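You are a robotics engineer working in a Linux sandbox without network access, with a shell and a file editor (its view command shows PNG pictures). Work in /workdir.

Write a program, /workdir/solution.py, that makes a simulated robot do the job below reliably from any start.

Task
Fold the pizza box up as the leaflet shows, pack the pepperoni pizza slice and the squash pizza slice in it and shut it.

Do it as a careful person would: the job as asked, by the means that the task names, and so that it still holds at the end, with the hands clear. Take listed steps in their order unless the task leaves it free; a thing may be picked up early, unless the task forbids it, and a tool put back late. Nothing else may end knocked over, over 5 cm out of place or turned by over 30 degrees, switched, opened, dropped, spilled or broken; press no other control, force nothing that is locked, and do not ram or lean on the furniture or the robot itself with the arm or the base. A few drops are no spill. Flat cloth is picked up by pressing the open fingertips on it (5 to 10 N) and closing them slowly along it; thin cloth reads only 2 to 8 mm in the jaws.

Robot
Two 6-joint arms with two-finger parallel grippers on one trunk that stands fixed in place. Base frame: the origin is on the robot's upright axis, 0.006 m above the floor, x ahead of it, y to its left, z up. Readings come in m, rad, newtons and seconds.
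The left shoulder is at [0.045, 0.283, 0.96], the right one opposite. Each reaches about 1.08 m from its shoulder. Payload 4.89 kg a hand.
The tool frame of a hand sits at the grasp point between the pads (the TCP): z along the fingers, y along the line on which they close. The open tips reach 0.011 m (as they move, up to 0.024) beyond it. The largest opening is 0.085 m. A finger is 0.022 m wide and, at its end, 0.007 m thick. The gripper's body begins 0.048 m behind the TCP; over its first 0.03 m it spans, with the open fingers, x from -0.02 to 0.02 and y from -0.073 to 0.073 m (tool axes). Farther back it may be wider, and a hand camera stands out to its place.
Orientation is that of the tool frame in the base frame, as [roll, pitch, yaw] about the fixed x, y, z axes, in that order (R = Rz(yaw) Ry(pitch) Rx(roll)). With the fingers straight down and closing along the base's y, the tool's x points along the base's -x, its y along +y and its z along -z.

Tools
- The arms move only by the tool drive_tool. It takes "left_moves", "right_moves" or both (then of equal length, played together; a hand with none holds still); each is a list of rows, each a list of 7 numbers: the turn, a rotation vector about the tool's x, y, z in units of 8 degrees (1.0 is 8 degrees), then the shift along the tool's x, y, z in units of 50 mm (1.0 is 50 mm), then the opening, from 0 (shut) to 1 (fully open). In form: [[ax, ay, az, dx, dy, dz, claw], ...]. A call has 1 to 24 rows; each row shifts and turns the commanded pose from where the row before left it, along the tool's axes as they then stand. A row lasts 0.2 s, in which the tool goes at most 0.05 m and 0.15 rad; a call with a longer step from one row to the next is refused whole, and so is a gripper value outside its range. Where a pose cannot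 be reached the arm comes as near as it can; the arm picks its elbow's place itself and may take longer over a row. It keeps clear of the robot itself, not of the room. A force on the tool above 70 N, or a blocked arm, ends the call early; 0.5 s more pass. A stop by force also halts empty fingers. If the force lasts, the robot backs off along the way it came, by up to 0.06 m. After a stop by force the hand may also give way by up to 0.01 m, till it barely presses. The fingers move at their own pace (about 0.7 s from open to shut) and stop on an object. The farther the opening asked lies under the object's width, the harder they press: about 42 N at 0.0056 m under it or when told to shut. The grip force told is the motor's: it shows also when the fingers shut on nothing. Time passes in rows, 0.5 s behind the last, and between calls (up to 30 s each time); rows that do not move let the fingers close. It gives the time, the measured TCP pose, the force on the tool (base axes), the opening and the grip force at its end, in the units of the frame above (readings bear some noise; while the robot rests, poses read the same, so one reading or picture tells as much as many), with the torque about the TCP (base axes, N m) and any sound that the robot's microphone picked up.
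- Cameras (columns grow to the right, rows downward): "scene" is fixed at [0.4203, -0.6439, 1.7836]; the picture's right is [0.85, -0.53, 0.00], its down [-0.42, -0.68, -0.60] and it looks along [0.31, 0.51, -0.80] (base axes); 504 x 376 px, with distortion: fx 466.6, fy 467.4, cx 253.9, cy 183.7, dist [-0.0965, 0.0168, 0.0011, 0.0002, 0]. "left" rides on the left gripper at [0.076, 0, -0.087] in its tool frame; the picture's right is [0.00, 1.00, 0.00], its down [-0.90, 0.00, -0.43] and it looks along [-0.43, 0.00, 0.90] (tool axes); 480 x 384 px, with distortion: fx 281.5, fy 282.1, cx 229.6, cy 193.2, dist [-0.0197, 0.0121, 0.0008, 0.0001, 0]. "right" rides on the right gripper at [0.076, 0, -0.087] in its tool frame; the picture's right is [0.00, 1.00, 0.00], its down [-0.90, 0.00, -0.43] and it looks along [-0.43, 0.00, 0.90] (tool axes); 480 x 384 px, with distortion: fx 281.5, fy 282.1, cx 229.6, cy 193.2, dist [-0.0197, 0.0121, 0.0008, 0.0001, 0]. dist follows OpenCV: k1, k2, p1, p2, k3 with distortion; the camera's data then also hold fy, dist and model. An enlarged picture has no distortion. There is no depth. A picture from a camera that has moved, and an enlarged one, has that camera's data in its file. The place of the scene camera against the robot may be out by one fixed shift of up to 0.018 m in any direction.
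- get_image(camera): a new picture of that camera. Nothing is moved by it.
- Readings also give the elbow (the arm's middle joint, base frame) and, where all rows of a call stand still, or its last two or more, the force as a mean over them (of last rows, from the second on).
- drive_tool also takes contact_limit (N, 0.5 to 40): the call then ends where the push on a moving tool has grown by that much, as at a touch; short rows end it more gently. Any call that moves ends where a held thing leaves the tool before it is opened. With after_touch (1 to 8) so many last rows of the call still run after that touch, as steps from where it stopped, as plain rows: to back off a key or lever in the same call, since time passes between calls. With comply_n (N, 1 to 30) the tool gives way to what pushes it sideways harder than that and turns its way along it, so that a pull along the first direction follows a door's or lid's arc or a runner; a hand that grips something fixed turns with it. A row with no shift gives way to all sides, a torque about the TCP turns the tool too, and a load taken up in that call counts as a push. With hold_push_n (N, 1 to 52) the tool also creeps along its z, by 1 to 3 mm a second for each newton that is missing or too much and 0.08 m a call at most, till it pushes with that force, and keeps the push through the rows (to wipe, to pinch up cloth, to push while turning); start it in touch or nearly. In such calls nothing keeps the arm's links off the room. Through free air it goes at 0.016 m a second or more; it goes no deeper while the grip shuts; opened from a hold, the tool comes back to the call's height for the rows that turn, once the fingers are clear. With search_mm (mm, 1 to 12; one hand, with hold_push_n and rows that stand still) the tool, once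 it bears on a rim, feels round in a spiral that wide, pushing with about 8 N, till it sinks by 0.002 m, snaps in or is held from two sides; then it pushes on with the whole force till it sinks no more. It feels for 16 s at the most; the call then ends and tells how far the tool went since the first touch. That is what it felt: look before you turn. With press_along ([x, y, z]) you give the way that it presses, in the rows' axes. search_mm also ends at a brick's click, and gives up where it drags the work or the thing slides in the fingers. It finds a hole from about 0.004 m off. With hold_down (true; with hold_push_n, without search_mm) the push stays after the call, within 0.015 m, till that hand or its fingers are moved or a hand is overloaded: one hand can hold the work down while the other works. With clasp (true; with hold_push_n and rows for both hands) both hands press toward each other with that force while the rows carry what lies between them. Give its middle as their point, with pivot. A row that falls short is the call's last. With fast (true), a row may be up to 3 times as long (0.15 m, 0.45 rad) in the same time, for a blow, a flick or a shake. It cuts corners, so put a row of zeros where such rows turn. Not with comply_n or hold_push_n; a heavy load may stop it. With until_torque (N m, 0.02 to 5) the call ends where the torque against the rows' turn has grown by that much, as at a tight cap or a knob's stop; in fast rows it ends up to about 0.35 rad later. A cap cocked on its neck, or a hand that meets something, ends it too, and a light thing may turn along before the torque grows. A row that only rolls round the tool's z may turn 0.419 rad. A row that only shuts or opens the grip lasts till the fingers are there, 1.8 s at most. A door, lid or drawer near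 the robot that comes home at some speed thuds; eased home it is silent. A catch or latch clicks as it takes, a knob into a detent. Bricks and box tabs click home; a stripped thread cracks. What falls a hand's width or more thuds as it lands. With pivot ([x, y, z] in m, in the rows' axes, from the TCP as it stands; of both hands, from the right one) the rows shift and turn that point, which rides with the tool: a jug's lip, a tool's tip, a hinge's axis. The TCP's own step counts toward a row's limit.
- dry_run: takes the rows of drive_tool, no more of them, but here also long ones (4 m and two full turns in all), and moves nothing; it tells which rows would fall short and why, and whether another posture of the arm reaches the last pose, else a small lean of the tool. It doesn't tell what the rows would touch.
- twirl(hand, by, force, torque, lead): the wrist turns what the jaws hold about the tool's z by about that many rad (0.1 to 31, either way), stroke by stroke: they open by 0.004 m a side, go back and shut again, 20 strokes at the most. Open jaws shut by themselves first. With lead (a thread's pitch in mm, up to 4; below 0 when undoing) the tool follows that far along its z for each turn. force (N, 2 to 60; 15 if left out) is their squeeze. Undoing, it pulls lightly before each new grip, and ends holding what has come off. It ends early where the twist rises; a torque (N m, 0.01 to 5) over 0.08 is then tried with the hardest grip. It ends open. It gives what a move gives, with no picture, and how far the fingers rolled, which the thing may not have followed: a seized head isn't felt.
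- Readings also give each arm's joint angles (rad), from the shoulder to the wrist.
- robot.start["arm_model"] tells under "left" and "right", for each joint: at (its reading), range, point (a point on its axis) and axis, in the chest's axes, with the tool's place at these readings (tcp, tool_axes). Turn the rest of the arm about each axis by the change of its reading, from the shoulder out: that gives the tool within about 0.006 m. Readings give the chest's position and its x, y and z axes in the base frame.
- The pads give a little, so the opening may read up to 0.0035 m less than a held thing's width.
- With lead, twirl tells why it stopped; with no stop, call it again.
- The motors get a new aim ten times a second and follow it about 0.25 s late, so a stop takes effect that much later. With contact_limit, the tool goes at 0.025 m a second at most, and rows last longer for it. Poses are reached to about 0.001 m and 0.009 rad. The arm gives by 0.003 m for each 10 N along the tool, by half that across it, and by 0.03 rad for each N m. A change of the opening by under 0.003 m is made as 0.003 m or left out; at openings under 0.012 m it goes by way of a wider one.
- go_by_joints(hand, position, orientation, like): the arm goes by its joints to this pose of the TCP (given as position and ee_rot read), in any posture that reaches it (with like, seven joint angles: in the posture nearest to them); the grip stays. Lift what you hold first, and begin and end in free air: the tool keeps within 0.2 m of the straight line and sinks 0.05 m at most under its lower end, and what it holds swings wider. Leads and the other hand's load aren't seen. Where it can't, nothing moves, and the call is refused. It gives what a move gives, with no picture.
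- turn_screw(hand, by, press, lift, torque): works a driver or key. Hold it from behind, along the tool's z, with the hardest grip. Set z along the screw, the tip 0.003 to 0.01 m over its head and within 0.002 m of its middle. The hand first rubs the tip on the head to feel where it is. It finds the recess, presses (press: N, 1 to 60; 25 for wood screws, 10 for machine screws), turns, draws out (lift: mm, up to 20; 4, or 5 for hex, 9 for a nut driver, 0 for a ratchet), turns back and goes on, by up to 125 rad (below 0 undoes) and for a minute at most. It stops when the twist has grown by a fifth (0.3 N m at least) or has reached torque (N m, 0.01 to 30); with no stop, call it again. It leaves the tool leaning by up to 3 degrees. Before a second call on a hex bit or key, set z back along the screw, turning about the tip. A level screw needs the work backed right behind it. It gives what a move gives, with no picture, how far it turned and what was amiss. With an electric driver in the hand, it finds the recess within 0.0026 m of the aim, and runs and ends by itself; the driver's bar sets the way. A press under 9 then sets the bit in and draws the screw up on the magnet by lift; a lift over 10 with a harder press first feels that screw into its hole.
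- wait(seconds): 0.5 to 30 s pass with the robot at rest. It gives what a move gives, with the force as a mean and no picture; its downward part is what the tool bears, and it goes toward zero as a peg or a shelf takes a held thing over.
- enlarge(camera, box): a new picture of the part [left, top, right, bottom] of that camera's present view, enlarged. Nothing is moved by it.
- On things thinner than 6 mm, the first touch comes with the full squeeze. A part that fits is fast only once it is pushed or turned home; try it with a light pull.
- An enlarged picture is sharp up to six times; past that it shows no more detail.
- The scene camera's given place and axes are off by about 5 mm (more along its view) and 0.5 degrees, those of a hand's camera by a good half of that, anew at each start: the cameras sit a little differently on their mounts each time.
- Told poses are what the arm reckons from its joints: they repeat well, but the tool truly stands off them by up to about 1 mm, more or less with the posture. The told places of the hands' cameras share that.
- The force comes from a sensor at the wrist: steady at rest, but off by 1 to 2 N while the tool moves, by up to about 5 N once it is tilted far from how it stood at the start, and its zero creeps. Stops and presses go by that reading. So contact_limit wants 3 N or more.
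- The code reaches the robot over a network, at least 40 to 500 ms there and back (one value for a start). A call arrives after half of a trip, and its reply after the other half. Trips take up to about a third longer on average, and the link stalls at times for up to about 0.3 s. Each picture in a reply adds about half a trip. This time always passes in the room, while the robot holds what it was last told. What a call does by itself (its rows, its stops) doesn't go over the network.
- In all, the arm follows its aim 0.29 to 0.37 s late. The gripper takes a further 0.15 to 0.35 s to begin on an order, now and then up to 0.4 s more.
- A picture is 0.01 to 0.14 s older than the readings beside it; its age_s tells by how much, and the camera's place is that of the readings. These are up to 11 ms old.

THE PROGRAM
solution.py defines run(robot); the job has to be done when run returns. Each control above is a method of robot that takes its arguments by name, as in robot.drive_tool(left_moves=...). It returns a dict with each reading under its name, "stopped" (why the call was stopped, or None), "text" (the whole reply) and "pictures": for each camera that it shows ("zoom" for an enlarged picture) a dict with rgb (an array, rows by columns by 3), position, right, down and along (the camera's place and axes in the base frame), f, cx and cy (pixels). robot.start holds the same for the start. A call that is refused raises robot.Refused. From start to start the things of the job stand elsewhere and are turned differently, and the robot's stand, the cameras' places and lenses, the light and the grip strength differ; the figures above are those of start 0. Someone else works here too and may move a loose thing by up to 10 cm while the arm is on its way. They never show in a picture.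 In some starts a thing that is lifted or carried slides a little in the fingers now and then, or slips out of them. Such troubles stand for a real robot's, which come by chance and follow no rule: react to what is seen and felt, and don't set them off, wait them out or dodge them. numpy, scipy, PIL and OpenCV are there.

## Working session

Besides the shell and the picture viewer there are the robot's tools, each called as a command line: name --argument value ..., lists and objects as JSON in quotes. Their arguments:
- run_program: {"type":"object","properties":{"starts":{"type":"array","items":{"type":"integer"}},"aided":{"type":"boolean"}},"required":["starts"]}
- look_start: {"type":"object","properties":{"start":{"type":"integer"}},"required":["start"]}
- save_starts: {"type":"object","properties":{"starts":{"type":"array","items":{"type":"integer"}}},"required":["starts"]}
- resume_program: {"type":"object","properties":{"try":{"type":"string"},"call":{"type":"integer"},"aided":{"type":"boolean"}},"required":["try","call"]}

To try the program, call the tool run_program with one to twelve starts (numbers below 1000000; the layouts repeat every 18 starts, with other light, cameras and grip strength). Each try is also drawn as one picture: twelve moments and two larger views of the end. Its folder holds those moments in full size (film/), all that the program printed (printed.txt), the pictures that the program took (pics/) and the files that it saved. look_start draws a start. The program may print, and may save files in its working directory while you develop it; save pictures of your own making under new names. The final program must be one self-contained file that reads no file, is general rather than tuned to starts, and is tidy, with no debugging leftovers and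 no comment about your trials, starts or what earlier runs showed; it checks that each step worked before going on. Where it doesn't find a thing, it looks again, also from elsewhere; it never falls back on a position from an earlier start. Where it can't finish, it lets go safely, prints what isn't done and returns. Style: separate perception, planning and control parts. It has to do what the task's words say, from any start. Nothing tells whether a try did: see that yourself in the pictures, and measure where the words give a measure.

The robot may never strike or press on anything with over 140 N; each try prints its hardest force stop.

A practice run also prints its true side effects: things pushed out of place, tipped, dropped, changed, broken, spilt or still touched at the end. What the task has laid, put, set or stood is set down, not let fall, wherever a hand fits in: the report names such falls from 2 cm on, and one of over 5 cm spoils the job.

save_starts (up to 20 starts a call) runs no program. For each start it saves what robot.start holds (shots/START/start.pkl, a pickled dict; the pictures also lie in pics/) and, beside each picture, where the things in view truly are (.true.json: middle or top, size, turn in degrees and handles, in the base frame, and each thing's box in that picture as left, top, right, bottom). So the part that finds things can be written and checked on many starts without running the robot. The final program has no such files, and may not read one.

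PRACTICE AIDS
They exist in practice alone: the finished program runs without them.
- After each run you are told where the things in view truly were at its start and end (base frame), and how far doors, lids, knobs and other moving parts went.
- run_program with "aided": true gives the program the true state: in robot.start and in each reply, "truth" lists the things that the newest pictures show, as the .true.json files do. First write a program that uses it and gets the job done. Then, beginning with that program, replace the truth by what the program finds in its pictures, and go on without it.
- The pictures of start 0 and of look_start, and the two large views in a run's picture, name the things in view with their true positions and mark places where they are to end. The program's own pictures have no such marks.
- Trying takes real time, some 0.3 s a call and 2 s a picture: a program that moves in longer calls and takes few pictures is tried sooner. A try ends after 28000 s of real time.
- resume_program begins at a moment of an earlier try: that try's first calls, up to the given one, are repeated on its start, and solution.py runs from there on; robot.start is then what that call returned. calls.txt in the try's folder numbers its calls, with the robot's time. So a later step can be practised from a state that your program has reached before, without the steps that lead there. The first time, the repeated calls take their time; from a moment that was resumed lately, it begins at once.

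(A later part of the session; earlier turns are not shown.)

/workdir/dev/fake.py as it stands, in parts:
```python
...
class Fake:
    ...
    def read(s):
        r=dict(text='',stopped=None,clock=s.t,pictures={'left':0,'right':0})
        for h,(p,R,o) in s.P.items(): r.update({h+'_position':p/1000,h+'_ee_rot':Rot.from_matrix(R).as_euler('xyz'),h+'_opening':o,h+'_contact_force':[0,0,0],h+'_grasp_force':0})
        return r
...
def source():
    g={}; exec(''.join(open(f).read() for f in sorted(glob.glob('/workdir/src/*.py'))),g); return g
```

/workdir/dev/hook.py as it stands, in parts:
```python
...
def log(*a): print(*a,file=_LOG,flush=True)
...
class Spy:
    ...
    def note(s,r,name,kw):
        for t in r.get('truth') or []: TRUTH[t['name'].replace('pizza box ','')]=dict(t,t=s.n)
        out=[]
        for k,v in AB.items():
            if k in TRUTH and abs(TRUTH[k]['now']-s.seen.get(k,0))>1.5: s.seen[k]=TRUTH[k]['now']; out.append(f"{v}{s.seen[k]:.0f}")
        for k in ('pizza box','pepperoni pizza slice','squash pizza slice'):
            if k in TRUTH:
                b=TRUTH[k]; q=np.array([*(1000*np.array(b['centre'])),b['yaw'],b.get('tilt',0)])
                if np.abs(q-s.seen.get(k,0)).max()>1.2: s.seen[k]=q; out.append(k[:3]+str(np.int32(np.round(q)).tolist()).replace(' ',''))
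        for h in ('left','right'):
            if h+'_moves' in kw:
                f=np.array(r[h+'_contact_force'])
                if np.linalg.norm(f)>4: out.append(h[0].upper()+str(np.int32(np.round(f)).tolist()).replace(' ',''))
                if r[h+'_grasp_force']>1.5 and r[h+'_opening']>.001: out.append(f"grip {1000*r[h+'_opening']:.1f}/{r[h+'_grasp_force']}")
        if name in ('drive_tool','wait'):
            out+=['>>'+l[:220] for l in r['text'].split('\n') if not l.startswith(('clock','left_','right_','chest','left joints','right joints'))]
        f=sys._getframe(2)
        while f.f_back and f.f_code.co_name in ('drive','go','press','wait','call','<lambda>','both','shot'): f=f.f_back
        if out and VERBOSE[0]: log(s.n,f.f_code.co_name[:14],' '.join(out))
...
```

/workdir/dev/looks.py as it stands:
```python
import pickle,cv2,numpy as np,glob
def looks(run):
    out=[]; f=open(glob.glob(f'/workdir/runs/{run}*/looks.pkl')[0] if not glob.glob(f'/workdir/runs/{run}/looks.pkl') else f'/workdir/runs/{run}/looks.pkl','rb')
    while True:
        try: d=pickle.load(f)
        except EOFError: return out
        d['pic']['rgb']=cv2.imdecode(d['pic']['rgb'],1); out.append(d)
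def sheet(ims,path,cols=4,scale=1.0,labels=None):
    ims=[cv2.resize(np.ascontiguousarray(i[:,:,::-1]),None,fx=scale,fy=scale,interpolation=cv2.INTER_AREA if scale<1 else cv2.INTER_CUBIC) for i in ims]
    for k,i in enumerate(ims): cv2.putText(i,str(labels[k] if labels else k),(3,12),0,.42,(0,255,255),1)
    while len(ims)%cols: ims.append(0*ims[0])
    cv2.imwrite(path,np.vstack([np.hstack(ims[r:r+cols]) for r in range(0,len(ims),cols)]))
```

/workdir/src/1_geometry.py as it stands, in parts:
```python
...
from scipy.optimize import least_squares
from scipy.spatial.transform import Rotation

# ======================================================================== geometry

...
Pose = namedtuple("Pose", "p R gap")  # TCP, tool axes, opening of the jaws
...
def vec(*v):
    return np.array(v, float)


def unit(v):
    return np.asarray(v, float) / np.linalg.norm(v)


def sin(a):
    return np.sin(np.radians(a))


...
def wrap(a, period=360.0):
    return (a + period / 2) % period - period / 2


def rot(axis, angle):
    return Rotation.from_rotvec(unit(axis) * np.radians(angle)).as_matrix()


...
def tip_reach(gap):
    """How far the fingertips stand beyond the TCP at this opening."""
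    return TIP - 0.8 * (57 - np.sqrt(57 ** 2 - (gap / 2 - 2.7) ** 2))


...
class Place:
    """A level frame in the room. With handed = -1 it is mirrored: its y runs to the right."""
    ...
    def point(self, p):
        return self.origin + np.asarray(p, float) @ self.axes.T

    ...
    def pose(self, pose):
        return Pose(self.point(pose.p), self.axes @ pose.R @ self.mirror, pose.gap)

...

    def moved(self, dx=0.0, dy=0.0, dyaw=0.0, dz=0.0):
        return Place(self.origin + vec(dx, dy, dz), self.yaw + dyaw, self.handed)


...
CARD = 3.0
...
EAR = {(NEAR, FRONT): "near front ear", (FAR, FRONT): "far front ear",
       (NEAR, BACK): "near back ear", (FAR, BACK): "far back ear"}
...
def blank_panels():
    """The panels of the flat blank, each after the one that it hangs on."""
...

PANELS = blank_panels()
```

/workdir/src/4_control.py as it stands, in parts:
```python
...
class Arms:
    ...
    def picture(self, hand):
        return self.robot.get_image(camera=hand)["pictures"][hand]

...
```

```bash
cd /workdir && cat >> src/1_geometry.py <<'E'

Slab = namedtuple("Slab", "outline normal thickness")  # a convex plate

SLICE_SIZE = (125.0, 52.0)
SLICE = [Slab(np.array([(x * SLICE_SIZE[0] / 2, y * SLICE_SIZE[1] / 2, 8.0)
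                        for x, y in ((-1, -1), (1, -1), (1, 1), (-1, 1))]), Z, 16.0)]


def box_shape(folds):
    """The panels of the box with their creases folded by these angles."""
    frames, shape = {None: (np.eye(3), np.zeros(3))}, []
    for name, panel in PANELS.items():
        R, shift = frames[panel.parent]
        turned = R @ rot(panel.axis, folds[name])
        frames[name] = turned, shift + (R - turned) @ panel.hinge
        shape.append(Slab(panel.outline @ turned.T + frames[name][1], turned[:, 2], CARD))
    return shape
E
python3 - <<'E'
p='/workdir/src/1_geometry.py'; s=open(p).read()
s=s.replace("    return Rotation.from_rotvec(unit(axis) * np.radians(angle)).as_matrix()","    return cv2.Rodrigues(unit(axis) * np.radians(angle))[0]")
s=s.replace("from scipy.spatial.transform import Rotation\n","from scipy.spatial.transform import Rotation\nfrom scipy.stats import siegelslopes\n")
open(p,'w').write(s)
E
cat > src/2_perception.py <<'E'

# ======================================================================== perception
# A shape is found by laying it over the picture: it should cover the pixels of its colour,
# and its edges should lie on edges.


def ramp(values, zero, one):
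    return np.clip((values - zero) / (one - zero), 0, 1)


def sample(image, pixels):
    """The image at these pixels; 0 outside it."""
    at = np.float32(pixels)
    return cv2.remap(image, at if at.ndim == 3 else at[None], None, cv2.INTER_LINEAR).reshape(
        at.shape[:-1] + image.shape[2:])


def gripper_hulls(pose):
    """Corners of convex bodies that enclose a gripper and its camera."""
    def body(*sections):
        return pose.p + np.array([(x, y, z) for z, xs, ys in sections for x in xs for y in ys]) @ pose.R.T

    half, tip = pose.gap / 2, tip_reach(pose.gap)
    hulls = [body((-60, (-42, 42), (-45, 45)), (-260, (-50, 50), (-50, 50))),
             body((-70, (0, 100), (-28, 28)), (-130, (0, 110), (-28, 28)))]
    for s in (-1, 1):
        hulls += [body((tip + 3, (-14, 14), (s * (half - 3), s * (half + 14))),
                       (tip - 45, (-14, 14), (s * (half - 3), s * (half + 17)))),
                  body((tip - 37, (-21, 21), (s * (half - 3), s * (half + 30))),
                       (-64, (-24, 24), (0, s * (66 + 0.3 * half))))]
    return hulls


class View:
    """A picture of a hand's camera. `mount` is the camera's shift and turn against its told place."""

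    def __init__(self, picture, hand, mount, own, other):
        self.picture, self.hand = picture, hand
        self.remount(mount)
        rgb = cv2.GaussianBlur(np.float32(picture["rgb"]), (0, 0), 0.7)
        r, g, b = cv2.split(np.log(rgb + 6))
        grey = (abs(r - g - 0.04) < 0.1) & (abs(g - b - 0.04) < 0.1) & (rgb.max(2) < 250) & (rgb[..., 1] > 90)
        cast = [np.median(c[grey]) if grey.sum() > 500 else 0.04 for c in (r - g, g - b)]
        self.light, self.red, self.yellow = g, r - g - cast[0], g - b - cast[1]
        self.clear = 1 - self.cover(gripper_hulls(own)[2:] + gripper_hulls(other)) / np.float32(255)
        channels = cv2.merge([self.light, 2.5 * self.red, 1.5 * self.yellow])
        dx, dy = (cv2.Sobel(channels, -1, i, 1 - i) / 8 for i in (1, 0))
        self.edges = cv2.merge([(dx * dx).sum(2), (dx * dy).sum(2), (dy * dy).sum(2), self.clear])

    def remount(self, mount):
        told = np.array([self.picture[axis] for axis in ("right", "down", "along")])
        self.eye = 1000 * np.array(self.picture["position"]) + mount[:3] @ told
        self.axes = Rotation.from_rotvec(mount[3:], degrees=True).as_matrix() @ told

    def project(self, points):
        cam, d = self.picture, (points - self.eye) @ self.axes.T
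        x, y = np.moveaxis(d[..., :2] / np.maximum(d[..., 2:], 10), -1, 0)
        k1, k2, p1, p2, _ = cam["dist"]
        r2 = np.minimum(x * x + y * y, 1.5)
        swell = 1 + k1 * r2 + k2 * r2 * r2 + 2 * p1 * y + 2 * p2 * x
        return np.stack([cam["cx"] + cam["f"] * (x * swell + p2 * r2),
                         cam["cy"] + cam["fy"] * (y * swell + p1 * r2)], -1)

    def cover(self, bodies):
        """The pixels that convex bodies cover, as 255."""
        image = np.zeros(self.light.shape, np.uint8)
        for corners in bodies:
            cv2.fillConvexPoly(image, cv2.convexHull(np.int32(16 * self.project(corners))), 255, shift=4)
        return image

    def table(self):
        return ramp(np.maximum(abs(self.red), abs(self.yellow)), 0.14, 0.07) * ramp(self.light, 4.1, 4.4)

    def card(self):
        tan = ramp(self.red - 0.8 * self.yellow, 0.03, -0.01) * ramp(self.red, 0.06, 0.1)
        return (2 * tan * ramp(self.yellow, 0.09, 0.15) * ramp(self.yellow, 0.46, 0.32) - 1) * self.clear

    def pepperoni(self):
        return ramp(self.red - 0.58 * self.yellow, 0.17, 0.25)

    def pizza(self):
        cheese = ramp(self.red - 0.58 * self.yellow, -0.04, -0.08) * ramp(self.yellow, 0.18, 0.24)
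        crust = ramp(self.yellow, 0.52, 0.6)
        return (1.5 * np.maximum(np.maximum(cheese, crust), self.pepperoni()) - 0.5) * self.clear


def corners(place, shape):
    return [place.point(np.vstack([s.outline + k * s.thickness * s.normal for k in (-0.5, 0.5)])) for s in shape]


def edge_points(view, place, shape, count=14):
    """Points on the edges of a shape, the edges' normals in the picture, and how many pixels of them show."""
    eye, steps = place.local(view.eye), (np.arange(count)[:, None, None] + 0.5) / count
    points, tangents, shares, outwards = [], [], [], []
    for outline, normal, thickness in shape:
        sides = np.roll(outline, -1, 0) - outline
        out = sides @ np.cross(np.eye(3), normal)
        out *= np.sign(out[0] @ (outline[0] - outline[2])) / np.linalg.norm(out, axis=1, keepdims=True)
        middle = outline + steps * sides
        facing = np.sign(normal @ (eye - outline[0])) * normal * thickness / 2
        points += [middle + facing, middle - facing]
        tangents += [sides / count] * 2
        seen = ((eye - middle) * out).sum(2) / np.linalg.norm(eye - middle, axis=2)
        shares += [np.ones_like(seen), np.maximum(seen, 0)]
        outwards.append(out)
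    points, tangents, shares = np.hstack(points), np.vstack(tangents), np.hstack(shares)
    rays = eye - points
    for (outline, normal, _), out in zip(shape, outwards):
        far = (outline[0] - points) @ normal / (rays @ normal + 1e-9)
        inside = ((points + far[..., None] * rays) @ out.T < (outline * out).sum(1)).all(2)
        shares[inside & (far > 0)] = 0
    along = view.project(place.point(points + tangents)) - view.project(place.point(points))
    length = np.linalg.norm(along, axis=2) + 1e-9
    shown = shares > 0
    return place.point(points[shown]), (along[..., ::-1] * (1, -1) / length[..., None])[shown], (shares * length)[shown]


def edge_strength(view, pixels, normals):
    """Positive on an edge of the picture that has this normal, negative on plain ground, 0 out of sight."""
    xx, xy, yy, clear = np.moveaxis(sample(view.edges, pixels), -1, 0)
    nx, ny = normals.T
    slope = np.sqrt(np.maximum(xx * nx * nx + 2 * xy * nx * ny + yy * ny * ny, 0))
    return clear * (slope / (slope + 0.12) - 0.25)


def agreement(view, colour, place, shape):
    points, normals, lengths = edge_points(view, place, shape)
    covered = view.cover(corners(place, shape))
    return (cv2.mean(colour, covered)[0] * cv2.countNonZero(covered) / 8
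            + lengths @ edge_strength(view, view.project(points), normals))


def climb(score, start, steps):
    """Pattern search for the best score."""
    best, top = np.array(start, float), score(start)
    for scale in (4, 2, 1, 0.4):
        for _ in range(2):
            for move in np.diag(steps) * scale:
                for way in (move, -move):
                    before = top
                    while (value := score(best + way)) > top:
                        best, top = best + way, value
                    if top > before:
                        break
    return best


def level_grid(centre, reach, cell):
    x, y = np.meshgrid(*[np.arange(-(reach // cell), reach // cell + 1) * cell] * 2)
    return centre + np.stack([x, y, 0 * x], -1)


def search(colour, stencil, turns):
    """Where and how turned a stencil best covers a colour and leaves its surroundings free of it, in cells."""
    rim = cv2.dilate(stencil, np.ones((9, 9), np.uint8)) - stencil
    half, best = len(stencil) // 2, (-np.inf,)
    colour = np.pad(colour, half)
    for turn in turns:
        spun = cv2.warpAffine(stencil - rim, cv2.getRotationMatrix2D((half, half), -float(turn), 1), stencil.shape)
        _, value, _, spot = cv2.minMaxLoc(cv2.matchTemplate(colour, spun, cv2.TM_CCORR))
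        best = max(best, (value, *spot, turn))
    return vec(*best[1:3]) + half - len(colour) // 2, best[3]


def search_box(views, box, folds, reach, turns):
    cell = 4
    floor = level_grid(box.origin, reach + 380, cell)
    card = sum(sample(view.card(), view.project(floor)) for view in views)
    stencil, eye = np.zeros((191, 191), np.float32), views[0].eye - box.origin
    for body in corners(box, box_shape(folds)):
        rays = body - views[0].eye
        shadow = eye[:2] - rays[:, :2] * eye[2] / rays[:, 2:]
        cv2.fillConvexPoly(stencil, cv2.convexHull(np.int32(np.round(shadow / cell + 95))), 1)
    shift, turn = search(np.clip(card, -1, 1), stencil, turns)
    return box.moved(*shift * cell, turn)


def fit_box(view, box, folds, creases):
    """Settles the box, and the angles of these creases, from a guess that is not far off."""
    def state(v):
        return box.moved(*v[:3]), {**folds, **dict(zip(creases, v[3:]))}

    def score(v):
        place, angles = state(v)
        return agreement(view, card, place, box_shape(angles))

    card, folds = view.card(), dict(folds)
    box = box.moved(*climb(score, np.zeros(3), (1, 1, 0.4)))
    for name in creases:
        low, high = (-80, 170) if name in EAR.values() else (-4, 150)
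        folds[name] = max(range(low, high, 4),
                          key=lambda a: agreement(view, card, box, box_shape({**folds, name: a})))
    return state(climb(score, [0, 0, 0] + [folds[name] for name in creases], [0.7, 0.7, 0.3] + [1.5] * len(creases)))


def outline_share(view, colour, place, shape):
    """The share of the shape's outline that has the colour within and not without."""
    covered, square = view.cover(corners(place, shape)), np.ones((3, 3), np.uint8)
    within, without = (abs(np.float32(step(covered, square, iterations=6)) - step(covered, square, iterations=2))
                       * view.clear / 255 for step in (cv2.erode, cv2.dilate))
    return min((within * (colour > -0.3)).sum() / (within.sum() + 100),
               (without * (colour < 0.3)).sum() / (without.sum() + 100))


def find_blank(views):
    """The flat blank, and roughly how high it lies; None if it is not in view."""
    def score(v):
        return sum(agreement(view, card, box.moved(*v), shape) for view, card in zip(views, cards))

    folds = dict.fromkeys(PANELS, 0.0)
    shape, cards = box_shape(folds), [view.card() for view in views]
    box = search_box(views, Place((780, 0, 740), 0), folds, 400, range(-180, 180, 4))
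    for _ in range(2):
        box = box.moved(*climb(score, np.zeros(4), (1.5, 1.5, 0.5, 2)))
    if max(outline_share(view, card, box, shape) for view, card in zip(views, cards)) < 0.75:
        return None
    return Place(box.origin, wrap(box.yaw, 180), 1 if abs(wrap(box.yaw)) < 90 else -1)


def track_box(view, box, folds, creases):
    """The box and its creases, looked for farther off where it is not as expected; None if it is lost."""
    def share(state):
        return outline_share(view, view.card(), state[0], box_shape(state[1]))

    best = fit_box(view, box, folds, creases)
    if share(best) < 0.85:
        for _ in range(2):
            box = search_box([view], box, folds, 150, range(-45, 46, 3))
        best = max(best, fit_box(view, box, folds, creases), key=share)
    return best if share(best) > 0.65 else None


def calibrate(views, blank):
    """Fits the flat blank, whose height is known, together with the way the cameras sit on the hands."""
    def misses(v):
        place, errors = blank.moved(*v[:3]), [v[3:] / np.tile((3, 3, 3, 0.3, 0.3, 0.3), 2)]
        for view, (local, normals, found) in zip(views, matches):
            view.remount(mounts(v)[view.hand])
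            errors.append(((view.project(place.point(local)) - found) * normals).sum(1))
        return np.concatenate(errors)

    def mounts(v):
        return {"left": v[3:9], "right": v[9:]}

    shape, offsets, matches = box_shape(dict.fromkeys(PANELS, 0.0)), np.linspace(-4, 4, 33), []
    for view in views:
        card = view.card()
        seen = blank.moved(*climb(lambda v: agreement(view, card, blank.moved(*v), shape), np.zeros(4), (1, 1, 0.4, 1)))
        points, normals, _ = edge_points(view, seen, shape)
        pixels = view.project(points)
        strength = edge_strength(view, pixels + offsets[:, None, None] * normals, normals)
        peak = np.maximum(strength - strength.max(0) + 0.08, 0)
        found = pixels + (offsets @ peak / peak.sum(0))[:, None] * normals
        inner, outer = (sample(card, found + k * normals) for k in (-4, 4))
        good = (inner * outer < -0.7) & (points[:, 2] > blank.origin[2])
        matches.append((seen.local(points[good]), normals[good], found[good]))
    v = least_squares(misses, np.zeros(15), loss="soft_l1", f_scale=0.7).x
    misses(v)
    return blank.moved(*v[:3]), mounts(v)


def find_table_edge(view, box):
    """The table's near edge: a frame on it at y = 0, with x onto the table; None if it does not show."""
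    floor = level_grid(vec(view.eye[0], view.eye[1], box.origin[2] - CARD / 2), 330, 1.5)
    pixels, table = view.project(floor), view.table()
    beside = (1 - table) * (view.card() < 0)
    before = ndimage.uniform_filter1d(sample(beside * view.clear, pixels), 13, axis=1, origin=6)
    behind = ndimage.uniform_filter1d(sample(table * view.clear, pixels), 13, axis=1, origin=-6)
    step = before * behind
    rows = np.flatnonzero(step.max(1) > 0.7)
    if len(rows) < 100:
        return None
    x, y, _ = floor[rows, step[rows].argmax(1)].T
    slope, offset = siegelslopes(x, y)
    return Place((offset, 0, box.origin[2]), -np.degrees(np.arctan(slope)), box.handed)


def find_slice(view, kind, height):
    """The slice of this kind, which lies at about this height; None if it is not in view."""
    cell, top = 2.5, height + SLICE[0].thickness
    ahead = view.eye + view.axes[2] * (top - view.eye[2]) / view.axes[2, 2]
    pizza, spots = view.pizza(), view.pepperoni() * view.clear
    colour = pizza + spots * (1 if kind == "pepperoni" else -2.5)
    stencil = np.float32((abs(level_grid(np.zeros(3), 85, cell)[..., :2]) < np.divide(SLICE_SIZE, 2)).all(2))
    shift, turn = search(sample(colour, view.project(level_grid(ahead, 400, cell))), stencil, range(-90, 90, 5))
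    place = Place((*ahead[:2] + shift * cell, height), turn)
    place = place.moved(*climb(lambda v: agreement(view, pizza, place.moved(*v), SLICE), np.zeros(3), (1, 1, 1)))
    covered = view.cover(corners(place, SLICE))
    filled, spotted = (cv2.mean(image, covered)[0] for image in (pizza, spots))
    return place if filled > 0.3 and (spotted > 0.1) == (kind == "pepperoni") else None
E
cat > dev/p.py <<'E'
"""offline perception check on recorded looks"""
import sys,time; sys.path.insert(0,'/workdir/dev')
from looks import *
from fake import source
G=source(); globals().update(G); np.set_printoptions(precision=1,suppress=True,linewidth=200)
def mk(d,m=None): return View(d['pic'],d['hand'],np.zeros(6) if m is None else m[d['hand']],Pose(*d['own']),Pose(*d['other']))
def err(b,d): t=Place(*d['tbox']); return np.r_[t.local(b.origin),wrap(b.yaw-t.yaw)]
def draw(v,place,shape,im=None):
    im=v.picture['rgb'].copy() if im is None else im
    im[(v.clear<.5)&(cv2.dilate(v.clear,np.ones((3,3)))>.5)]=(255,0,255)
    for q in v.project(edge_points(v,place,shape,30)[0]): cv2.circle(im,tuple(map(int,np.round(q))),0,(0,255,0),-1)
    return im
def calib(L,show=True):
    S=[d for d in L if d['tag'].startswith('survey')]; V=[mk(d) for d in S]; t=time.time()
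    b=find_blank(V[:2]); e0=err(b,S[0]); b.origin[2]=S[0]['tbox'][0][2]-.5; t1=time.time()
    b,m=calibrate(V[:6],b)
    if show: print('find',e0,f'{t1-t:.1f}s cal',err(b,S[0]),m['left'],m['right'],f'{time.time()-t1:.1f}s')
    return b,m,V
E
cat > /tmp/r.py <<'E'
exec(open('dev/p.py').read())
for r in ('036_start6','036_start16','036_start17'):
    L=looks(r); b,m,V=calib(L)
    print([ (round(v.eye[0]),e and (round(e.origin[0]),round(e.yaw,1))) for v in V+[mk(d,m) for d in L[6:8]] for e in [find_table_edge(v,b)]])
E
python3 /tmp/r.py
```

```text
find [ 2.8 -0.3 -6.3  0.8] 1.2s cal [ 2.4 -1.  -0.5  1.2] [-0.6  0.1  1.5  0.2  0.   1. ] [-0.4  0.3  1.9 -0.2 -0.9  0.9] 1.3s
[(555, (588, np.float64(6.6))), (554, (578, np.float64(6.9))), (658, None), (755, (589, np.float64(6.7))), (617, (589, np.float64(6.4))), (751, (590, np.float64(6.6))), (618, (589, np.float64(6.5))), (493, None)]
find [ 2.2 -2.2  1.1  0.1] 1.1s cal [ 0.5  0.1 -0.5  0.1] [ 2.6 -0.4  6.6 -0.1  0.   0. ] [ 0.3  1.7  0.6 -0.3 -0.3  0.1] 1.3s
[(556, (674, np.float64(6.2))), (555, (671, np.float64(6.3))), (733, None), (856, (676, np.float64(5.5))), (628, (677, np.float64(6.2))), (737, None), (629, (678, np.float64(6.2))), (577, None)]
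find [-1.   5.4 -3.7  0.1] 1.1s cal [-1.   5.4 -0.5  0.1] [0. 0. 0. 0. 0. 0.] [0. 0. 0. 0. 0. 0.] 1.3s
[(554, (569, np.float64(-0.9))), (552, (571, np.float64(-1.1))), (722, None), (867, None), (704, None), (720, (570, np.float64(-0.0))), (703, None), (491, None)]
```

```bash
cd /workdir; sed -i 's/(points\[:, 2\] > blank.origin\[2\])/(points[:, 2] > seen.origin[2])/' src/2_perception.py && cat > dev/t.py <<'E'
exec(open('/workdir/dev/p.py').read())
ab=lambda n:''.join(w[0] for w in n.split())
for r in sys.argv[1:]:
    L=looks(r); b,m,V=calib(L); folds=dict.fromkeys(PANELS,0.); ims=[]; lab=[]
    for k,d in enumerate(L):
        if d['creases'] is None: continue
        v=mk(d,m); t=time.time(); fo={**d['tfolds'],**{c:folds[c] for c in d['creases']}}; res=track_box(v,Place(*d['box']),fo,d['creases']); folds=d['tfolds']
        if res is None: print(k,'LOST'); continue
        print(k,err(res[0],d)[[0,1,3]],' '.join(f"{ab(c)} {res[1][c]:.0f}/{d['tfolds'][c]:.0f}" for c in d['creases']),f"{outline_share(v,v.card(),res[0],box_shape(res[1])):.2f} {time.time()-t:.1f}s")
        ims.append(draw(v,res[0],box_shape(res[1]))); lab.append(k)
    sheet(ims,f'v/{r}.png',4,1,lab)
E
python3 dev/t.py 036_start6 036_start16 036_start17
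```

```text
find [ 2.8 -0.3 -6.3  0.8] 1.3s cal [ 1.3  0.  -0.5  0.3] [ 1.2 -1.9  1.   0.3  0.3  0.1] [ 1.3 -1.9  1.6  0.1 -0.7 -0. ] 1.6s
6 [2.9 1.3 0.4]  0.97 0.4s
7 [1.6 1.  0.3]  0.98 0.4s
8 [ 1.8 -0.6  0.4] fs 52/21 0.98 0.6s
9 [3.5 0.6 0.7] ns 87/91 nfe -31/-28 nbe -26/-28 0.96 1.2s
10 [ 1.1 -0.8  0.2] fs 94/93 ffe 182/-38 fbe -38/-38 0.98 1.1s
11 [ 1.3 -1.   0.3] nbe 86/88 fbe -13/-12 0.98 0.9s
12 [0.5 0.7 0.3]  0.96 0.4s
13 [0.4 1.1 0.2] nfe 92/87 ffe 91/88 0.95 1.0s
14 [1.  0.  0.5] fw 47/49 ns 90/91 fs 93/92 0.93 1.0s
15 [ 0.7 31.4  0.5] fw 47/89 0.86 0.6s
16 [1.9 0.9 0.6] fw 11/21 0.92 0.6s
find [ 2.2 -2.2  1.1  0.1] 1.3s cal [ 0.4 -0.1 -0.5  0.1] [ 3.  -0.6  6.8 -0.   0.1 -0.1] [ 0.5  1.3  0.4 -0.2 -0.3 -0. ] 1.5s
6 [ 1.4 -1.9 -0. ]  0.97 0.4s
7 [0.5 1.4 0. ]  0.98 0.4s
8 [0.6 0.4 0.1] fs 13/21 0.98 0.6s
9 [4.5 0.8 1. ] ns 82/87 nfe -21/-15 nbe 5/-15 0.92 1.3s
10 [ 0.4 -0.8 -0. ] fs 94/94 ffe 170/-40 fbe -41/-40 0.98 1.2s
11 [-0.  -0.8  0. ] nbe 90/90 fbe -13/-13 0.97 1.0s
12 [0.8 1.2 0. ]  0.96 0.4s
13 [ 1.   1.4 -0. ] nfe 91/86 ffe 91/87 0.96 0.9s
14 [ 1.1 -0.1  0.1] fw 45/47 ns 87/87 fs 92/92 0.93 1.0s
15 [ 0.6 31.5 -0. ] fw 49/89 0.87 0.6s
16 [1.4 1.6 0.4] fw 11/21 0.95 0.6s
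17 [8.6 2.1 1.9] nw 86/86 0.89 0.7s
18 [-3.4 -0.5 -0.6] fw 104/100 0.90 0.6s
19 [0.9 2.8 0.4] f 83/83 0.85 0.6s
20 [ 0.3 -1.  -0.1] bw 33/33 0.95 0.6s
26 [ 0.3 -1.4 -0.3]  0.96 0.4s
33 [ 0.9 -1.1 -0.2]  0.96 0.4s
34 [ 0.9 -1.1 -0.4] bw 32/33 0.96 0.6s
find [-1.   5.4 -3.7  0.1] 1.2s cal [-0.7  0.4 -0.5  0.2] [ 1.2  0.  -2.   0.2 -0.3  0. ] [ 0.9  0.6 -5.3  0.2 -0.3  0.3] 1.5s
6 [0.3 1.7 0.1]  0.97 0.4s
7 [-0.1  2.  -0.2]  0.97 0.4s
8 [ 0.8  1.6 -0.3] fs 12/21 0.98 0.6s
9 [ 3.2  1.5 -0.6] ns 86/91 nfe -32/-28 nbe -27/-28 0.95 1.2s
10 [-0.8  0.9  0.1] fs 95/94 ffe 185/-40 fbe -44/-40 0.97 1.2s
11 [-0.5  1.   0. ] nbe 89/89 fbe -14/-12 0.98 1.0s
12 [-0.4  1.9  0. ]  0.95 0.4s
13 [-0.9  1.7 -0.1] nfe 87/85 ffe 87/88 0.96 1.0s
14 [2.1 2.6 0.5] fw 45/48 ns 87/92 fs 95/92 0.94 1.1s
15 [-0.8  3.   0.1] fw 86/89 0.94 0.6s
16 [ 0.9  1.2 -0.5] fw 54/21 0.95 0.7s
17 [ 2.9  0.7 -1.2] nw 86/83 0.94 1.3s
18 [-1.2  0.5  0.3] fw 104/100 0.94 1.3s
19 [-0.7 -0.9 -0.1] f 74/81 0.87 0.6s
20 [-1.8  0.3  0.5] bw 34/33 0.94 0.6s
```

```bash
cd /workdir && cat > /tmp/r.py <<'E'
exec(open('dev/p.py').read())
L=looks('036_start16'); b,m,V=calib(L); ims=[]
def big(v,place,shape,x0,y0,S=3,w=290,h=230):
    im=cv2.resize(v.picture['rgb'][y0:y0+h,x0:x0+w],None,fx=S,fy=S,interpolation=cv2.INTER_CUBIC)
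    c=cv2.resize(v.clear[y0:y0+h,x0:x0+w],None,fx=S,fy=S); im[(c<.5)&(cv2.dilate(c,np.ones((3,3)))>.5)]=(255,0,255)
    for q in (v.project(edge_points(v,place,shape,20)[0])-(x0,y0)+.5)*S-.5: cv2.circle(im,tuple(map(int,np.round(q))),1,(0,255,0),-1)
    return im
for k,x0,y0 in ((9,20,30),(17,0,30),(19,0,30),(20,120,30)):
    d=L[k]; ims.append(big(mk(d,m),Place(*d['tbox']),box_shape(d['tfolds']),x0,y0))
sheet(ims,'v/a.png',2)
E
python3 /tmp/r.py
```

```text
find [ 2.2 -2.2  1.1  0.1] 1.1s cal [ 0.4 -0.1 -0.5  0.1] [ 3.  -0.6  6.8 -0.   0.1 -0.1] [ 0.5  1.3  0.4 -0.2 -0.3 -0. ] 1.3s
```

View /workdir/v/a.png

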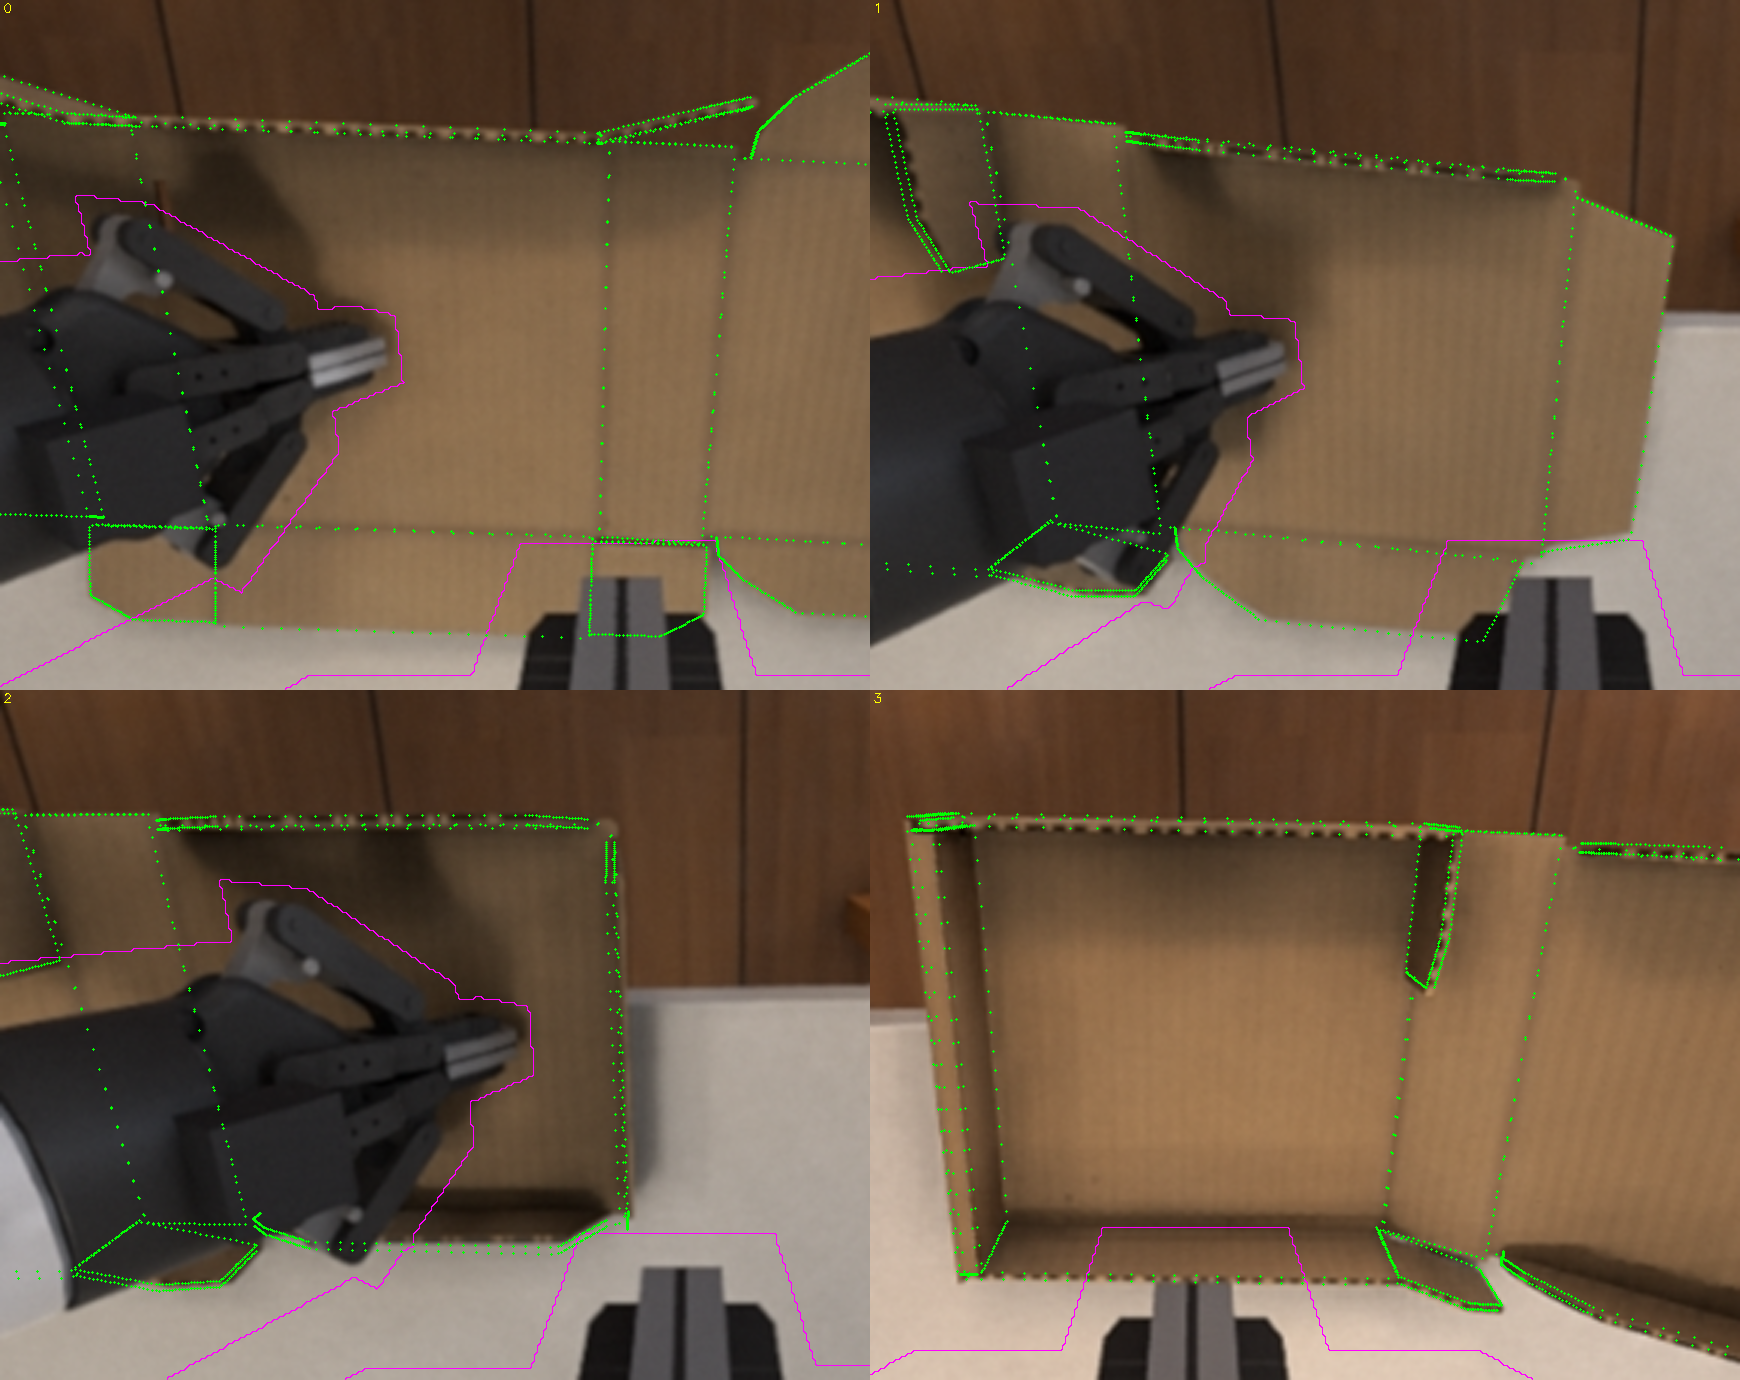

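```bash
cd /workdir && cat > /tmp/r.py <<'E'
exec(open('dev/p.py').read())
for r in ('036_start16','036_start17'):
  L=looks(r); b,m,V=calib(L)
  for k in (9,14,15,17,18,19):
    d=L[k]; v=mk(d,m); c=v.card()
    for st in ((Place(*d['tbox']),d['tfolds']),(Place(*d['box']),d['tfolds'])):
        res=fit_box(v,*st,d['creases']); print(k,err(res[0],d)[[0,1,3]],[(round(res[1][n]),round(d['tfolds'][n])) for n in d['creases']],round(agreement(v,c,res[0],box_shape(res[1]))),end=' | ')
    print(err(st[0],d))
E
python3 /tmp/r.py
```

```text
find [ 2.2 -2.2  1.1  0.1] 1.1s cal [ 0.4 -0.1 -0.5  0.1] [ 3.  -0.6  6.8 -0.   0.1 -0.1] [ 0.5  1.3  0.4 -0.2 -0.3 -0. ] 1.4s
9 [-0.2 -1.   0. ] [(86, 87), (-14, -15), (-14, -15)] 6814 | 9 [-0.8 -0.9 -0.1] [(87, 87), (-13, -15), (-14, -15)] 6809 | [-5.   0.4  0.   2.2]
14 [ 0.1 -1.6 -0.2] [(47, 47), (88, 87), (90, 92)] 4008 | 14 [ 0.3 -1.7 -0.4] [(47, 47), (88, 87), (91, 92)] 3995 | [ 0.7 -0.9  0.   0.6]
15 [ 0.4 -1.9 -0.4] [(91, 89)] 2996 | 15 [0.5 0.5 0. ] [(88, 89)] 2938 | [-0.6  0.3  0.  -0. ]
17 [0.5 2.  0. ] [(85, 86)] 2971 | 17 [2.3 0.6 0.6] [(90, 86)] 2949 | [10.4  0.8  0.   5.2]
18 [-0.4  0.3  0.1] [(104, 100)] 3000 | 18 [-2.4 -0.7 -0.4] [(104, 100)] 2978 | [-5.5 -0.5  0.  -3.3]
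19 [0.3 3.3 0.3] [(82, 83)] 1790 | 19 [0.3 3.3 0.3] [(82, 83)] 1790 | [-1.9  1.2  0.   0. ]
find [-1.   5.4 -3.7  0.1] 1.1s cal [-0.7  0.4 -0.5  0.2] [ 1.2  0.  -2.   0.2 -0.3  0. ] [ 0.9  0.6 -5.3  0.2 -0.3  0.3] 1.4s
9 [0.4 1.2 0. ] [(88, 91), (-27, -28), (-28, -28)] 6656 | 9 [0.3 1.4 0. ] [(88, 91), (-26, -28), (-29, -28)] 6655 | [-3.8  0.8  0.  -1.5]
14 [-0.8  2.1  0. ] [(46, 48), (90, 92), (90, 92)] 3774 | 14 [-0.8  2.   0. ] [(46, 48), (90, 92), (90, 92)] 3776 | [ 0.4 -0.4  0.  -0.2]
15 [-1.5 -0.7  0.7] [(90, 89)] 2801 | 15 [-1.4  0.6  0.7] [(89, 89)] 2755 | [-0.4  0.2  0.   0.2]
17 [-0.3  0.9  0. ] [(86, 83)] 3106 | 17 [ 8.3  2.  -2.4] [(86, 83)] 2920 | [ 9.6  0.5  0.  -4.8]
18 [0.  0.6 0. ] [(104, 100)] 2987 | 18 [-6.6  0.5  1.5] [(102, 100)] 2791 | [-5.2  0.1  0.   3.3]
19 [ 1.7  5.9 -0.8] [(83, 81)] 1793 | 19 [-0.9  5.6  0.1] [(84, 81)] 1786 | [-4.   2.   0.   0.1]
```

```bash
cd /workdir && python3 - <<'E'
p='src/2_perception.py'; s=open(p).read()
s=s.replace('''        hulls += [body((tip + 3, (-14, 14), (s * (half - 3), s * (half + 14))),
                       (tip - 45, (-14, 14), (s * (half - 3), s * (half + 17)))),''','''        hulls += [body((tip + 1, (-13, 13), (s * (half - 2), s * (half + 14))),
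                       (tip - 45, (-13, 13), (s * (half - 2), s * (half + 15)))),''')
old=s[s.index('def fit_box('):s.index('def outline_share')]
new='''def fit_box(view, box, folds, creases):
    """Settles the box, and the angles of these creases, from a guess that is not far off."""
    def score(place, angles):
        return agreement(view, card, place, box_shape(angles))

    def settled(free):
        def state(v):
            return box.moved(*v[:3], about=middle), {**folds, **dict(zip(free, v[3:]))}

        start = [0, 0, 0] + [folds[name] for name in free]
        return state(climb(lambda v: score(*state(v)), start, [1, 1, 0.5] + [1.5] * len(free)))

    card = view.card()
    points, _, lengths = edge_points(view, box, box_shape(folds))
    middle = np.average(points, 0, lengths * sample(view.clear, view.project(points)) + 1e-6)
    box, folds = settled([])
    for name in creases:
        angles = range(-80, 130, 4) if name in EAR.values() else range(0, 130, 4)
        folds = max(({**folds, name: a} for a in (folds[name], *angles)), key=lambda f: score(box, f))
    return settled(creases)


'''
s=s.replace(old,new)
open(p,'w').write(s)
p='src/1_geometry.py'; s=open(p).read()
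s=s.replace('''    def moved(self, dx=0.0, dy=0.0, dyaw=0.0, dz=0.0):
        return Place(self.origin + vec(dx, dy, dz), self.yaw + dyaw, self.handed)
''','''    def moved(self, dx=0.0, dy=0.0, dyaw=0.0, dz=0.0, about=None):
        origin = self.origin if about is None else about + rot(Z, dyaw) @ (self.origin - about)
        return Place(origin + vec(dx, dy, dz), self.yaw + dyaw, self.handed)
''')
open(p,'w').write(s)
E
cat > dev/t.py <<'E'
exec(open('/workdir/dev/p.py').read())
ab=lambda n:''.join(w[0] for w in n.split()); rng=np.random.default_rng(0)
for r in sys.argv[1:]:
    L=looks(r); b,m,V=calib(L); ims=[]; lab=[]; out=[]
    for k,d in enumerate(L):
        if d['creases'] is None: continue
        v=mk(d,m); t=time.time(); fo={**d['tfolds'],**{c:d['tfolds'][c]+rng.choice([-6,6]) for c in d['creases']}}; res=track_box(v,Place(*d['box']),fo,d['creases'])
        if res is None: print(k,'LOST'); continue
        out.append(f"{k} {err(res[0],d)[[0,1,3]]} "+' '.join(f"{ab(c)} {res[1][c]:.0f}/{d['tfolds'][c]:.0f}" for c in d['creases'])+f" {outline_share(v,v.card(),res[0],box_shape(res[1])):.2f}")
        ims.append(draw(v,res[0],box_shape(res[1]))); lab.append(k)
    print(' | '.join(out)); sheet(ims,f'v/{r}.png',4,1,lab)
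E
python3 dev/t.py 036_start6 036_start16 036_start17
```

```text
find [ 2.8 -0.3 -6.3  0.8] 1.2s cal [ 1.3  0.1 -0.5  0.3] [ 1.  -1.9  1.   0.3  0.3  0.1] [ 1.4 -1.9  1.6  0.1 -0.7 -0. ] 1.5s
6 [2.4 1.5 0.5]  0.97 | 7 [1.5 1.3 0.3]  0.98 | 8 [ 2.  -0.6  0.4] fs 51/21 0.98 | 9 [ 1.  -1.   0.3] ns 90/91 nfe -28/-28 nbe -27/-28 0.97 | 10 [ 1.1 -0.8  0.2] fs 94/93 ffe -40/-38 fbe -40/-38 0.98 | 11 [ 1.4 -0.6  0.4] nbe 87/88 fbe -13/-12 0.98 | 12 [0.8 0.6 0.2]  0.96 | 13 [0.5 1.1 0.3] nfe 92/87 ffe 90/88 0.95 | 14 [ 0.9 -0.8  0.3] fw 47/49 ns 90/91 fs 93/92 0.92 | 15 [ 0.6 -2.7 -0.1] fw 91/89 0.94 | 16 [1.2 0.8 0.4] fw 10/21 0.92
find [ 2.2 -2.2  1.1  0.1] 1.2s cal [ 0.3 -0.1 -0.5  0.1] [ 2.9 -0.6  6.8 -0.   0.1 -0.1] [ 0.5  1.3  0.4 -0.2 -0.3 -0. ] 1.5s
6 [ 1.4 -2.2 -0. ]  0.97 | 7 [0.7 1.6 0.2]  0.98 | 8 [0.6 0.4 0.1] fs 13/21 0.98 | 9 [-1.3 -0.9 -0.3] ns 88/87 nfe -11/-15 nbe -15/-15 0.97 | 10 [-0.  -0.9 -0.1] fs 94/94 ffe -42/-40 fbe -42/-40 0.97 | 11 [ 0.1 -1.   0. ] nbe 89/90 fbe -14/-13 0.98 | 12 [0.8 1.5 0. ]  0.96 | 13 [ 1.  -1.3 -0.5] nfe 94/86 ffe 89/87 0.95 | 14 [-0.1  0.3 -0.1] fw 45/47 ns 89/87 fs 90/92 0.92 | 15 [ 0.8 -2.4 -0.4] fw 92/89 0.94 | 16 [-0.2  0.9  0. ] fw 10/21 0.95 | 17 [ 1.4 -0.1  0.2] nw 86/86 0.94 | 18 [-0.1  0.1  0.2] fw 103/100 0.94 | 19 [1.3 2.6 0.5] f 83/83 0.85 | 20 [ 0.2 -1.  -0.1] bw 33/33 0.95 | 26 [ 0.4 -1.1 -0.3]  0.96 | 33 [ 0.8 -1.1 -0.2]  0.96 | 34 [ 0.8 -1.2 -0.4] bw 32/33 0.96
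find [-1.   5.4 -3.7  0.1] 1.2s cal [-0.7  0.4 -0.5  0.2] [ 1.2  0.  -2.   0.2 -0.3  0. ] [ 0.8  0.6 -5.3  0.2 -0.3  0.3] 1.5s
6 [-0.   2.3 -0. ]  0.97 | 7 [-0.   2.3 -0.1]  0.97 | 8 [ 0.6  1.4 -0.1] fs 14/21 0.98 | 9 [ 1.8  1.6 -0.3] ns 86/91 nfe -29/-28 nbe -27/-28 0.97 | 10 [-0.9  1.   0. ] fs 94/94 ffe -40/-40 fbe -45/-40 0.97 | 11 [-0.3  1.  -0. ] nbe 89/89 fbe -14/-12 0.98 | 12 [-0.4  1.9  0. ]  0.95 | 13 [-1.1  0.4  0.3] nfe 84/85 ffe 89/88 0.95 | 14 [-0.7  2.4 -0.1] fw 46/48 ns 90/92 fs 90/92 0.93 | 15 [-0.8  1.9  0.2] fw 87/89 0.94 | 16 [-0.3  1.  -0.2] fw 14/21 0.95 | 17 [ 0.2  0.6 -0.6] nw 86/83 0.94 | 18 [ 1.4  1.2 -0.2] fw 105/100 0.95 | 19 [ 1.8  5.1 -0.9] f 82/81 0.87 | 20 [-1.9  0.3  0.5] bw 34/33 0.94
```

```bash
cd /workdir && python3 - <<'E'
p='src/1_geometry.py'; s=open(p).read()
s=s[:s.index('PANELS = blank_panels()')]+'''def crease_at(name, start, stop):
    """The panel that swings about this edge of the named one; None for a cut edge."""
    for other, panel in PANELS.items():
        if panel.parent and name in (other, panel.parent):
            if not np.cross([start, stop] - panel.hinge, panel.axis).any():
                return other
    return None


PANELS = blank_panels()
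CREASES = {name: [crease_at(name, *edge) for edge in zip(panel.outline, np.roll(panel.outline, -1, 0))]
           for name, panel in PANELS.items()}

Slab = namedtuple("Slab", "outline normal thickness plainness")  # a convex plate, and how well each edge shows

SLICE_SIZE = (125.0, 52.0)
SLICE = [Slab(np.array([(x * SLICE_SIZE[0] / 2, y * SLICE_SIZE[1] / 2, 8.0)
                        for x, y in ((-1, -1), (1, -1), (1, 1), (-1, 1))]), Z, 16.0, np.ones(4))]


def box_shape(folds):
    """The panels of the box with their creases folded by these angles."""
    frames, shape = {None: (np.eye(3), np.zeros(3))}, []
    for name, panel in PANELS.items():
        R, shift = frames[panel.parent]
        turned = R @ rot(panel.axis, folds[name])
        frames[name] = turned, shift + (R - turned) @ panel.hinge
        plainness = vec(*[0.4 * sin(folds[crease]) ** 2 if crease else 1 for crease in CREASES[name]])
        shape.append(Slab(panel.outline @ turned.T + frames[name][1], turned[:, 2], CARD, plainness))
    return shape
'''
open(p,'w').write(s)
p='src/2_perception.py'; s=open(p).read()
s=s.replace("for outline, normal, thickness in shape:","for outline, normal, thickness, plainness in shape:")
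s=s.replace("shares += [np.ones_like(seen), np.maximum(seen, 0)]","shares += [plainness * np.ones_like(seen), plainness * np.maximum(seen, 0)]")
s=s.replace("for (outline, normal, _), out in","for (outline, normal, *_), out in")
open(p,'w').write(s)
E
python3 dev/t.py 036_start6 036_start16 036_start17
```

```text
find [ 3.4  0.3 -6.3  0.4] 1.4s cal [ 1.5 -0.1 -0.5  0.3] [ 1.7 -2.1  1.1  0.4  0.3  0.1] [ 0.7 -1.6  1.6  0.1 -0.8 -0. ] 1.5s
6 [ 2.9 -0.3  0.5]  0.97 | 7 [ 2.  -0.3  0.2]  0.98 | 8 [1.9 0.2 0.4] fs 52/21 0.98 | 9 [ 1.4 -0.5  0.3] ns 90/91 nfe -28/-28 nbe -28/-28 0.97 | 10 [ 1.1 -0.7  0.1] fs 94/93 ffe -40/-38 fbe -38/-38 0.98 | 11 [ 1.2 -0.4  0.2] nbe 87/88 fbe -13/-12 0.98 | 12 [0.8 0.1 0.2]  0.96 | 13 [ 0.8 -0.   0.2] nfe 93/87 ffe 87/88 0.96 | 14 [ 2.9 -4.4  0. ] fw 51/49 ns 88/91 fs 94/92 0.93 | 15 [ 0.6 -3.1 -0.3] fw 93/89 0.93 | 16 [1.2 1.  0.4] fw 11/21 0.92
find [ 1.8 -3.2  0.3  0.2] 1.2s cal [ 0.4 -0.1 -0.5  0.1] [ 2.9 -0.7  6.8 -0.   0.1 -0. ] [ 0.5  1.3  0.3 -0.2 -0.3  0. ] 1.4s
6 [ 1.4 -0.4  0.2]  0.97 | 7 [ 0.4  0.  -0. ]  0.98 | 8 [0.6 0.4 0.1] fs 14/21 0.98 | 9 [-0.8 -0.3 -0.1] ns 87/87 nfe -13/-15 nbe -14/-15 0.97 | 10 [ 0.3 -0.4  0.1] fs 94/94 ffe -40/-40 fbe -43/-40 0.98 | 11 [-0.1  0.1  0. ] nbe 90/90 fbe -14/-13 0.98 | 12 [1.1 0.8 0. ]  0.96 | 13 [ 1.   0.7 -0.3] nfe 92/86 ffe 87/87 0.96 | 14 [0.8 3.  0.4] fw 43/47 ns 87/87 fs 91/92 0.95 | 15 [ 0.4 -1.  -0.3] fw 91/89 0.95 | 16 [0.3 0.8 0. ] fw 10/21 0.95 | 17 [1.2 0.9 0.2] nw 86/86 0.94 | 18 [0.9 0.3 0.4] fw 105/100 0.94 | 19 [ 0.4 -0.2  0. ] f 78/83 0.83 | 20 [ 0.5 -0.9 -0.3] bw 32/33 0.96 | 26 [ 0.4 -1.1 -0.3]  0.96 | 33 [ 1.  -0.9 -0.2]  0.96 | 34 [ 1.3 -0.8 -0.3] bw 32/33 0.96
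find [-1.   4.7 -5.7 -0.1] 1.2s cal [-0.2 -0.2 -0.5  0.2] [ 2.3  2.5 -1.5 -0.1 -0.2 -0.1] [-0.2  1.7 -5.   0.1 -0.4  0.2] 1.5s
6 [ 0.7 -0.  -0. ]  0.97 | 7 [ 0.4  0.4 -0.2]  0.97 | 8 [ 0.8  0.4 -0.1] fs 52/21 0.98 | 9 [ 1.7  0.6 -0.3] ns 87/91 nfe -29/-28 nbe -26/-28 0.98 | 10 [-0.3  0.1  0.1] fs 94/94 ffe -40/-40 fbe -41/-40 0.97 | 11 [-0.1  0.5 -0. ] nbe 87/89 fbe -14/-12 0.98 | 12 [0.4 0.4 0. ]  0.95 | 13 [-0.1 -0.2  0.1] nfe 84/85 ffe 88/88 0.95 | 14 [1.3 1.  0. ] fw 46/48 ns 89/92 fs 92/92 0.94 | 15 [-0.6  1.7  0.4] fw 87/89 0.92 | 16 [ 0.4  0.8 -0.2] fw 12/21 0.95 | 17 [ 1.   0.4 -0.5] nw 86/83 0.95 | 18 [ 1.8  1.2 -0.2] fw 105/100 0.95 | 19 [ 2.1  5.4 -0.7] f 83/81 0.88 | 20 [-0.8 -0.4  0.5] bw 34/33 0.94
```

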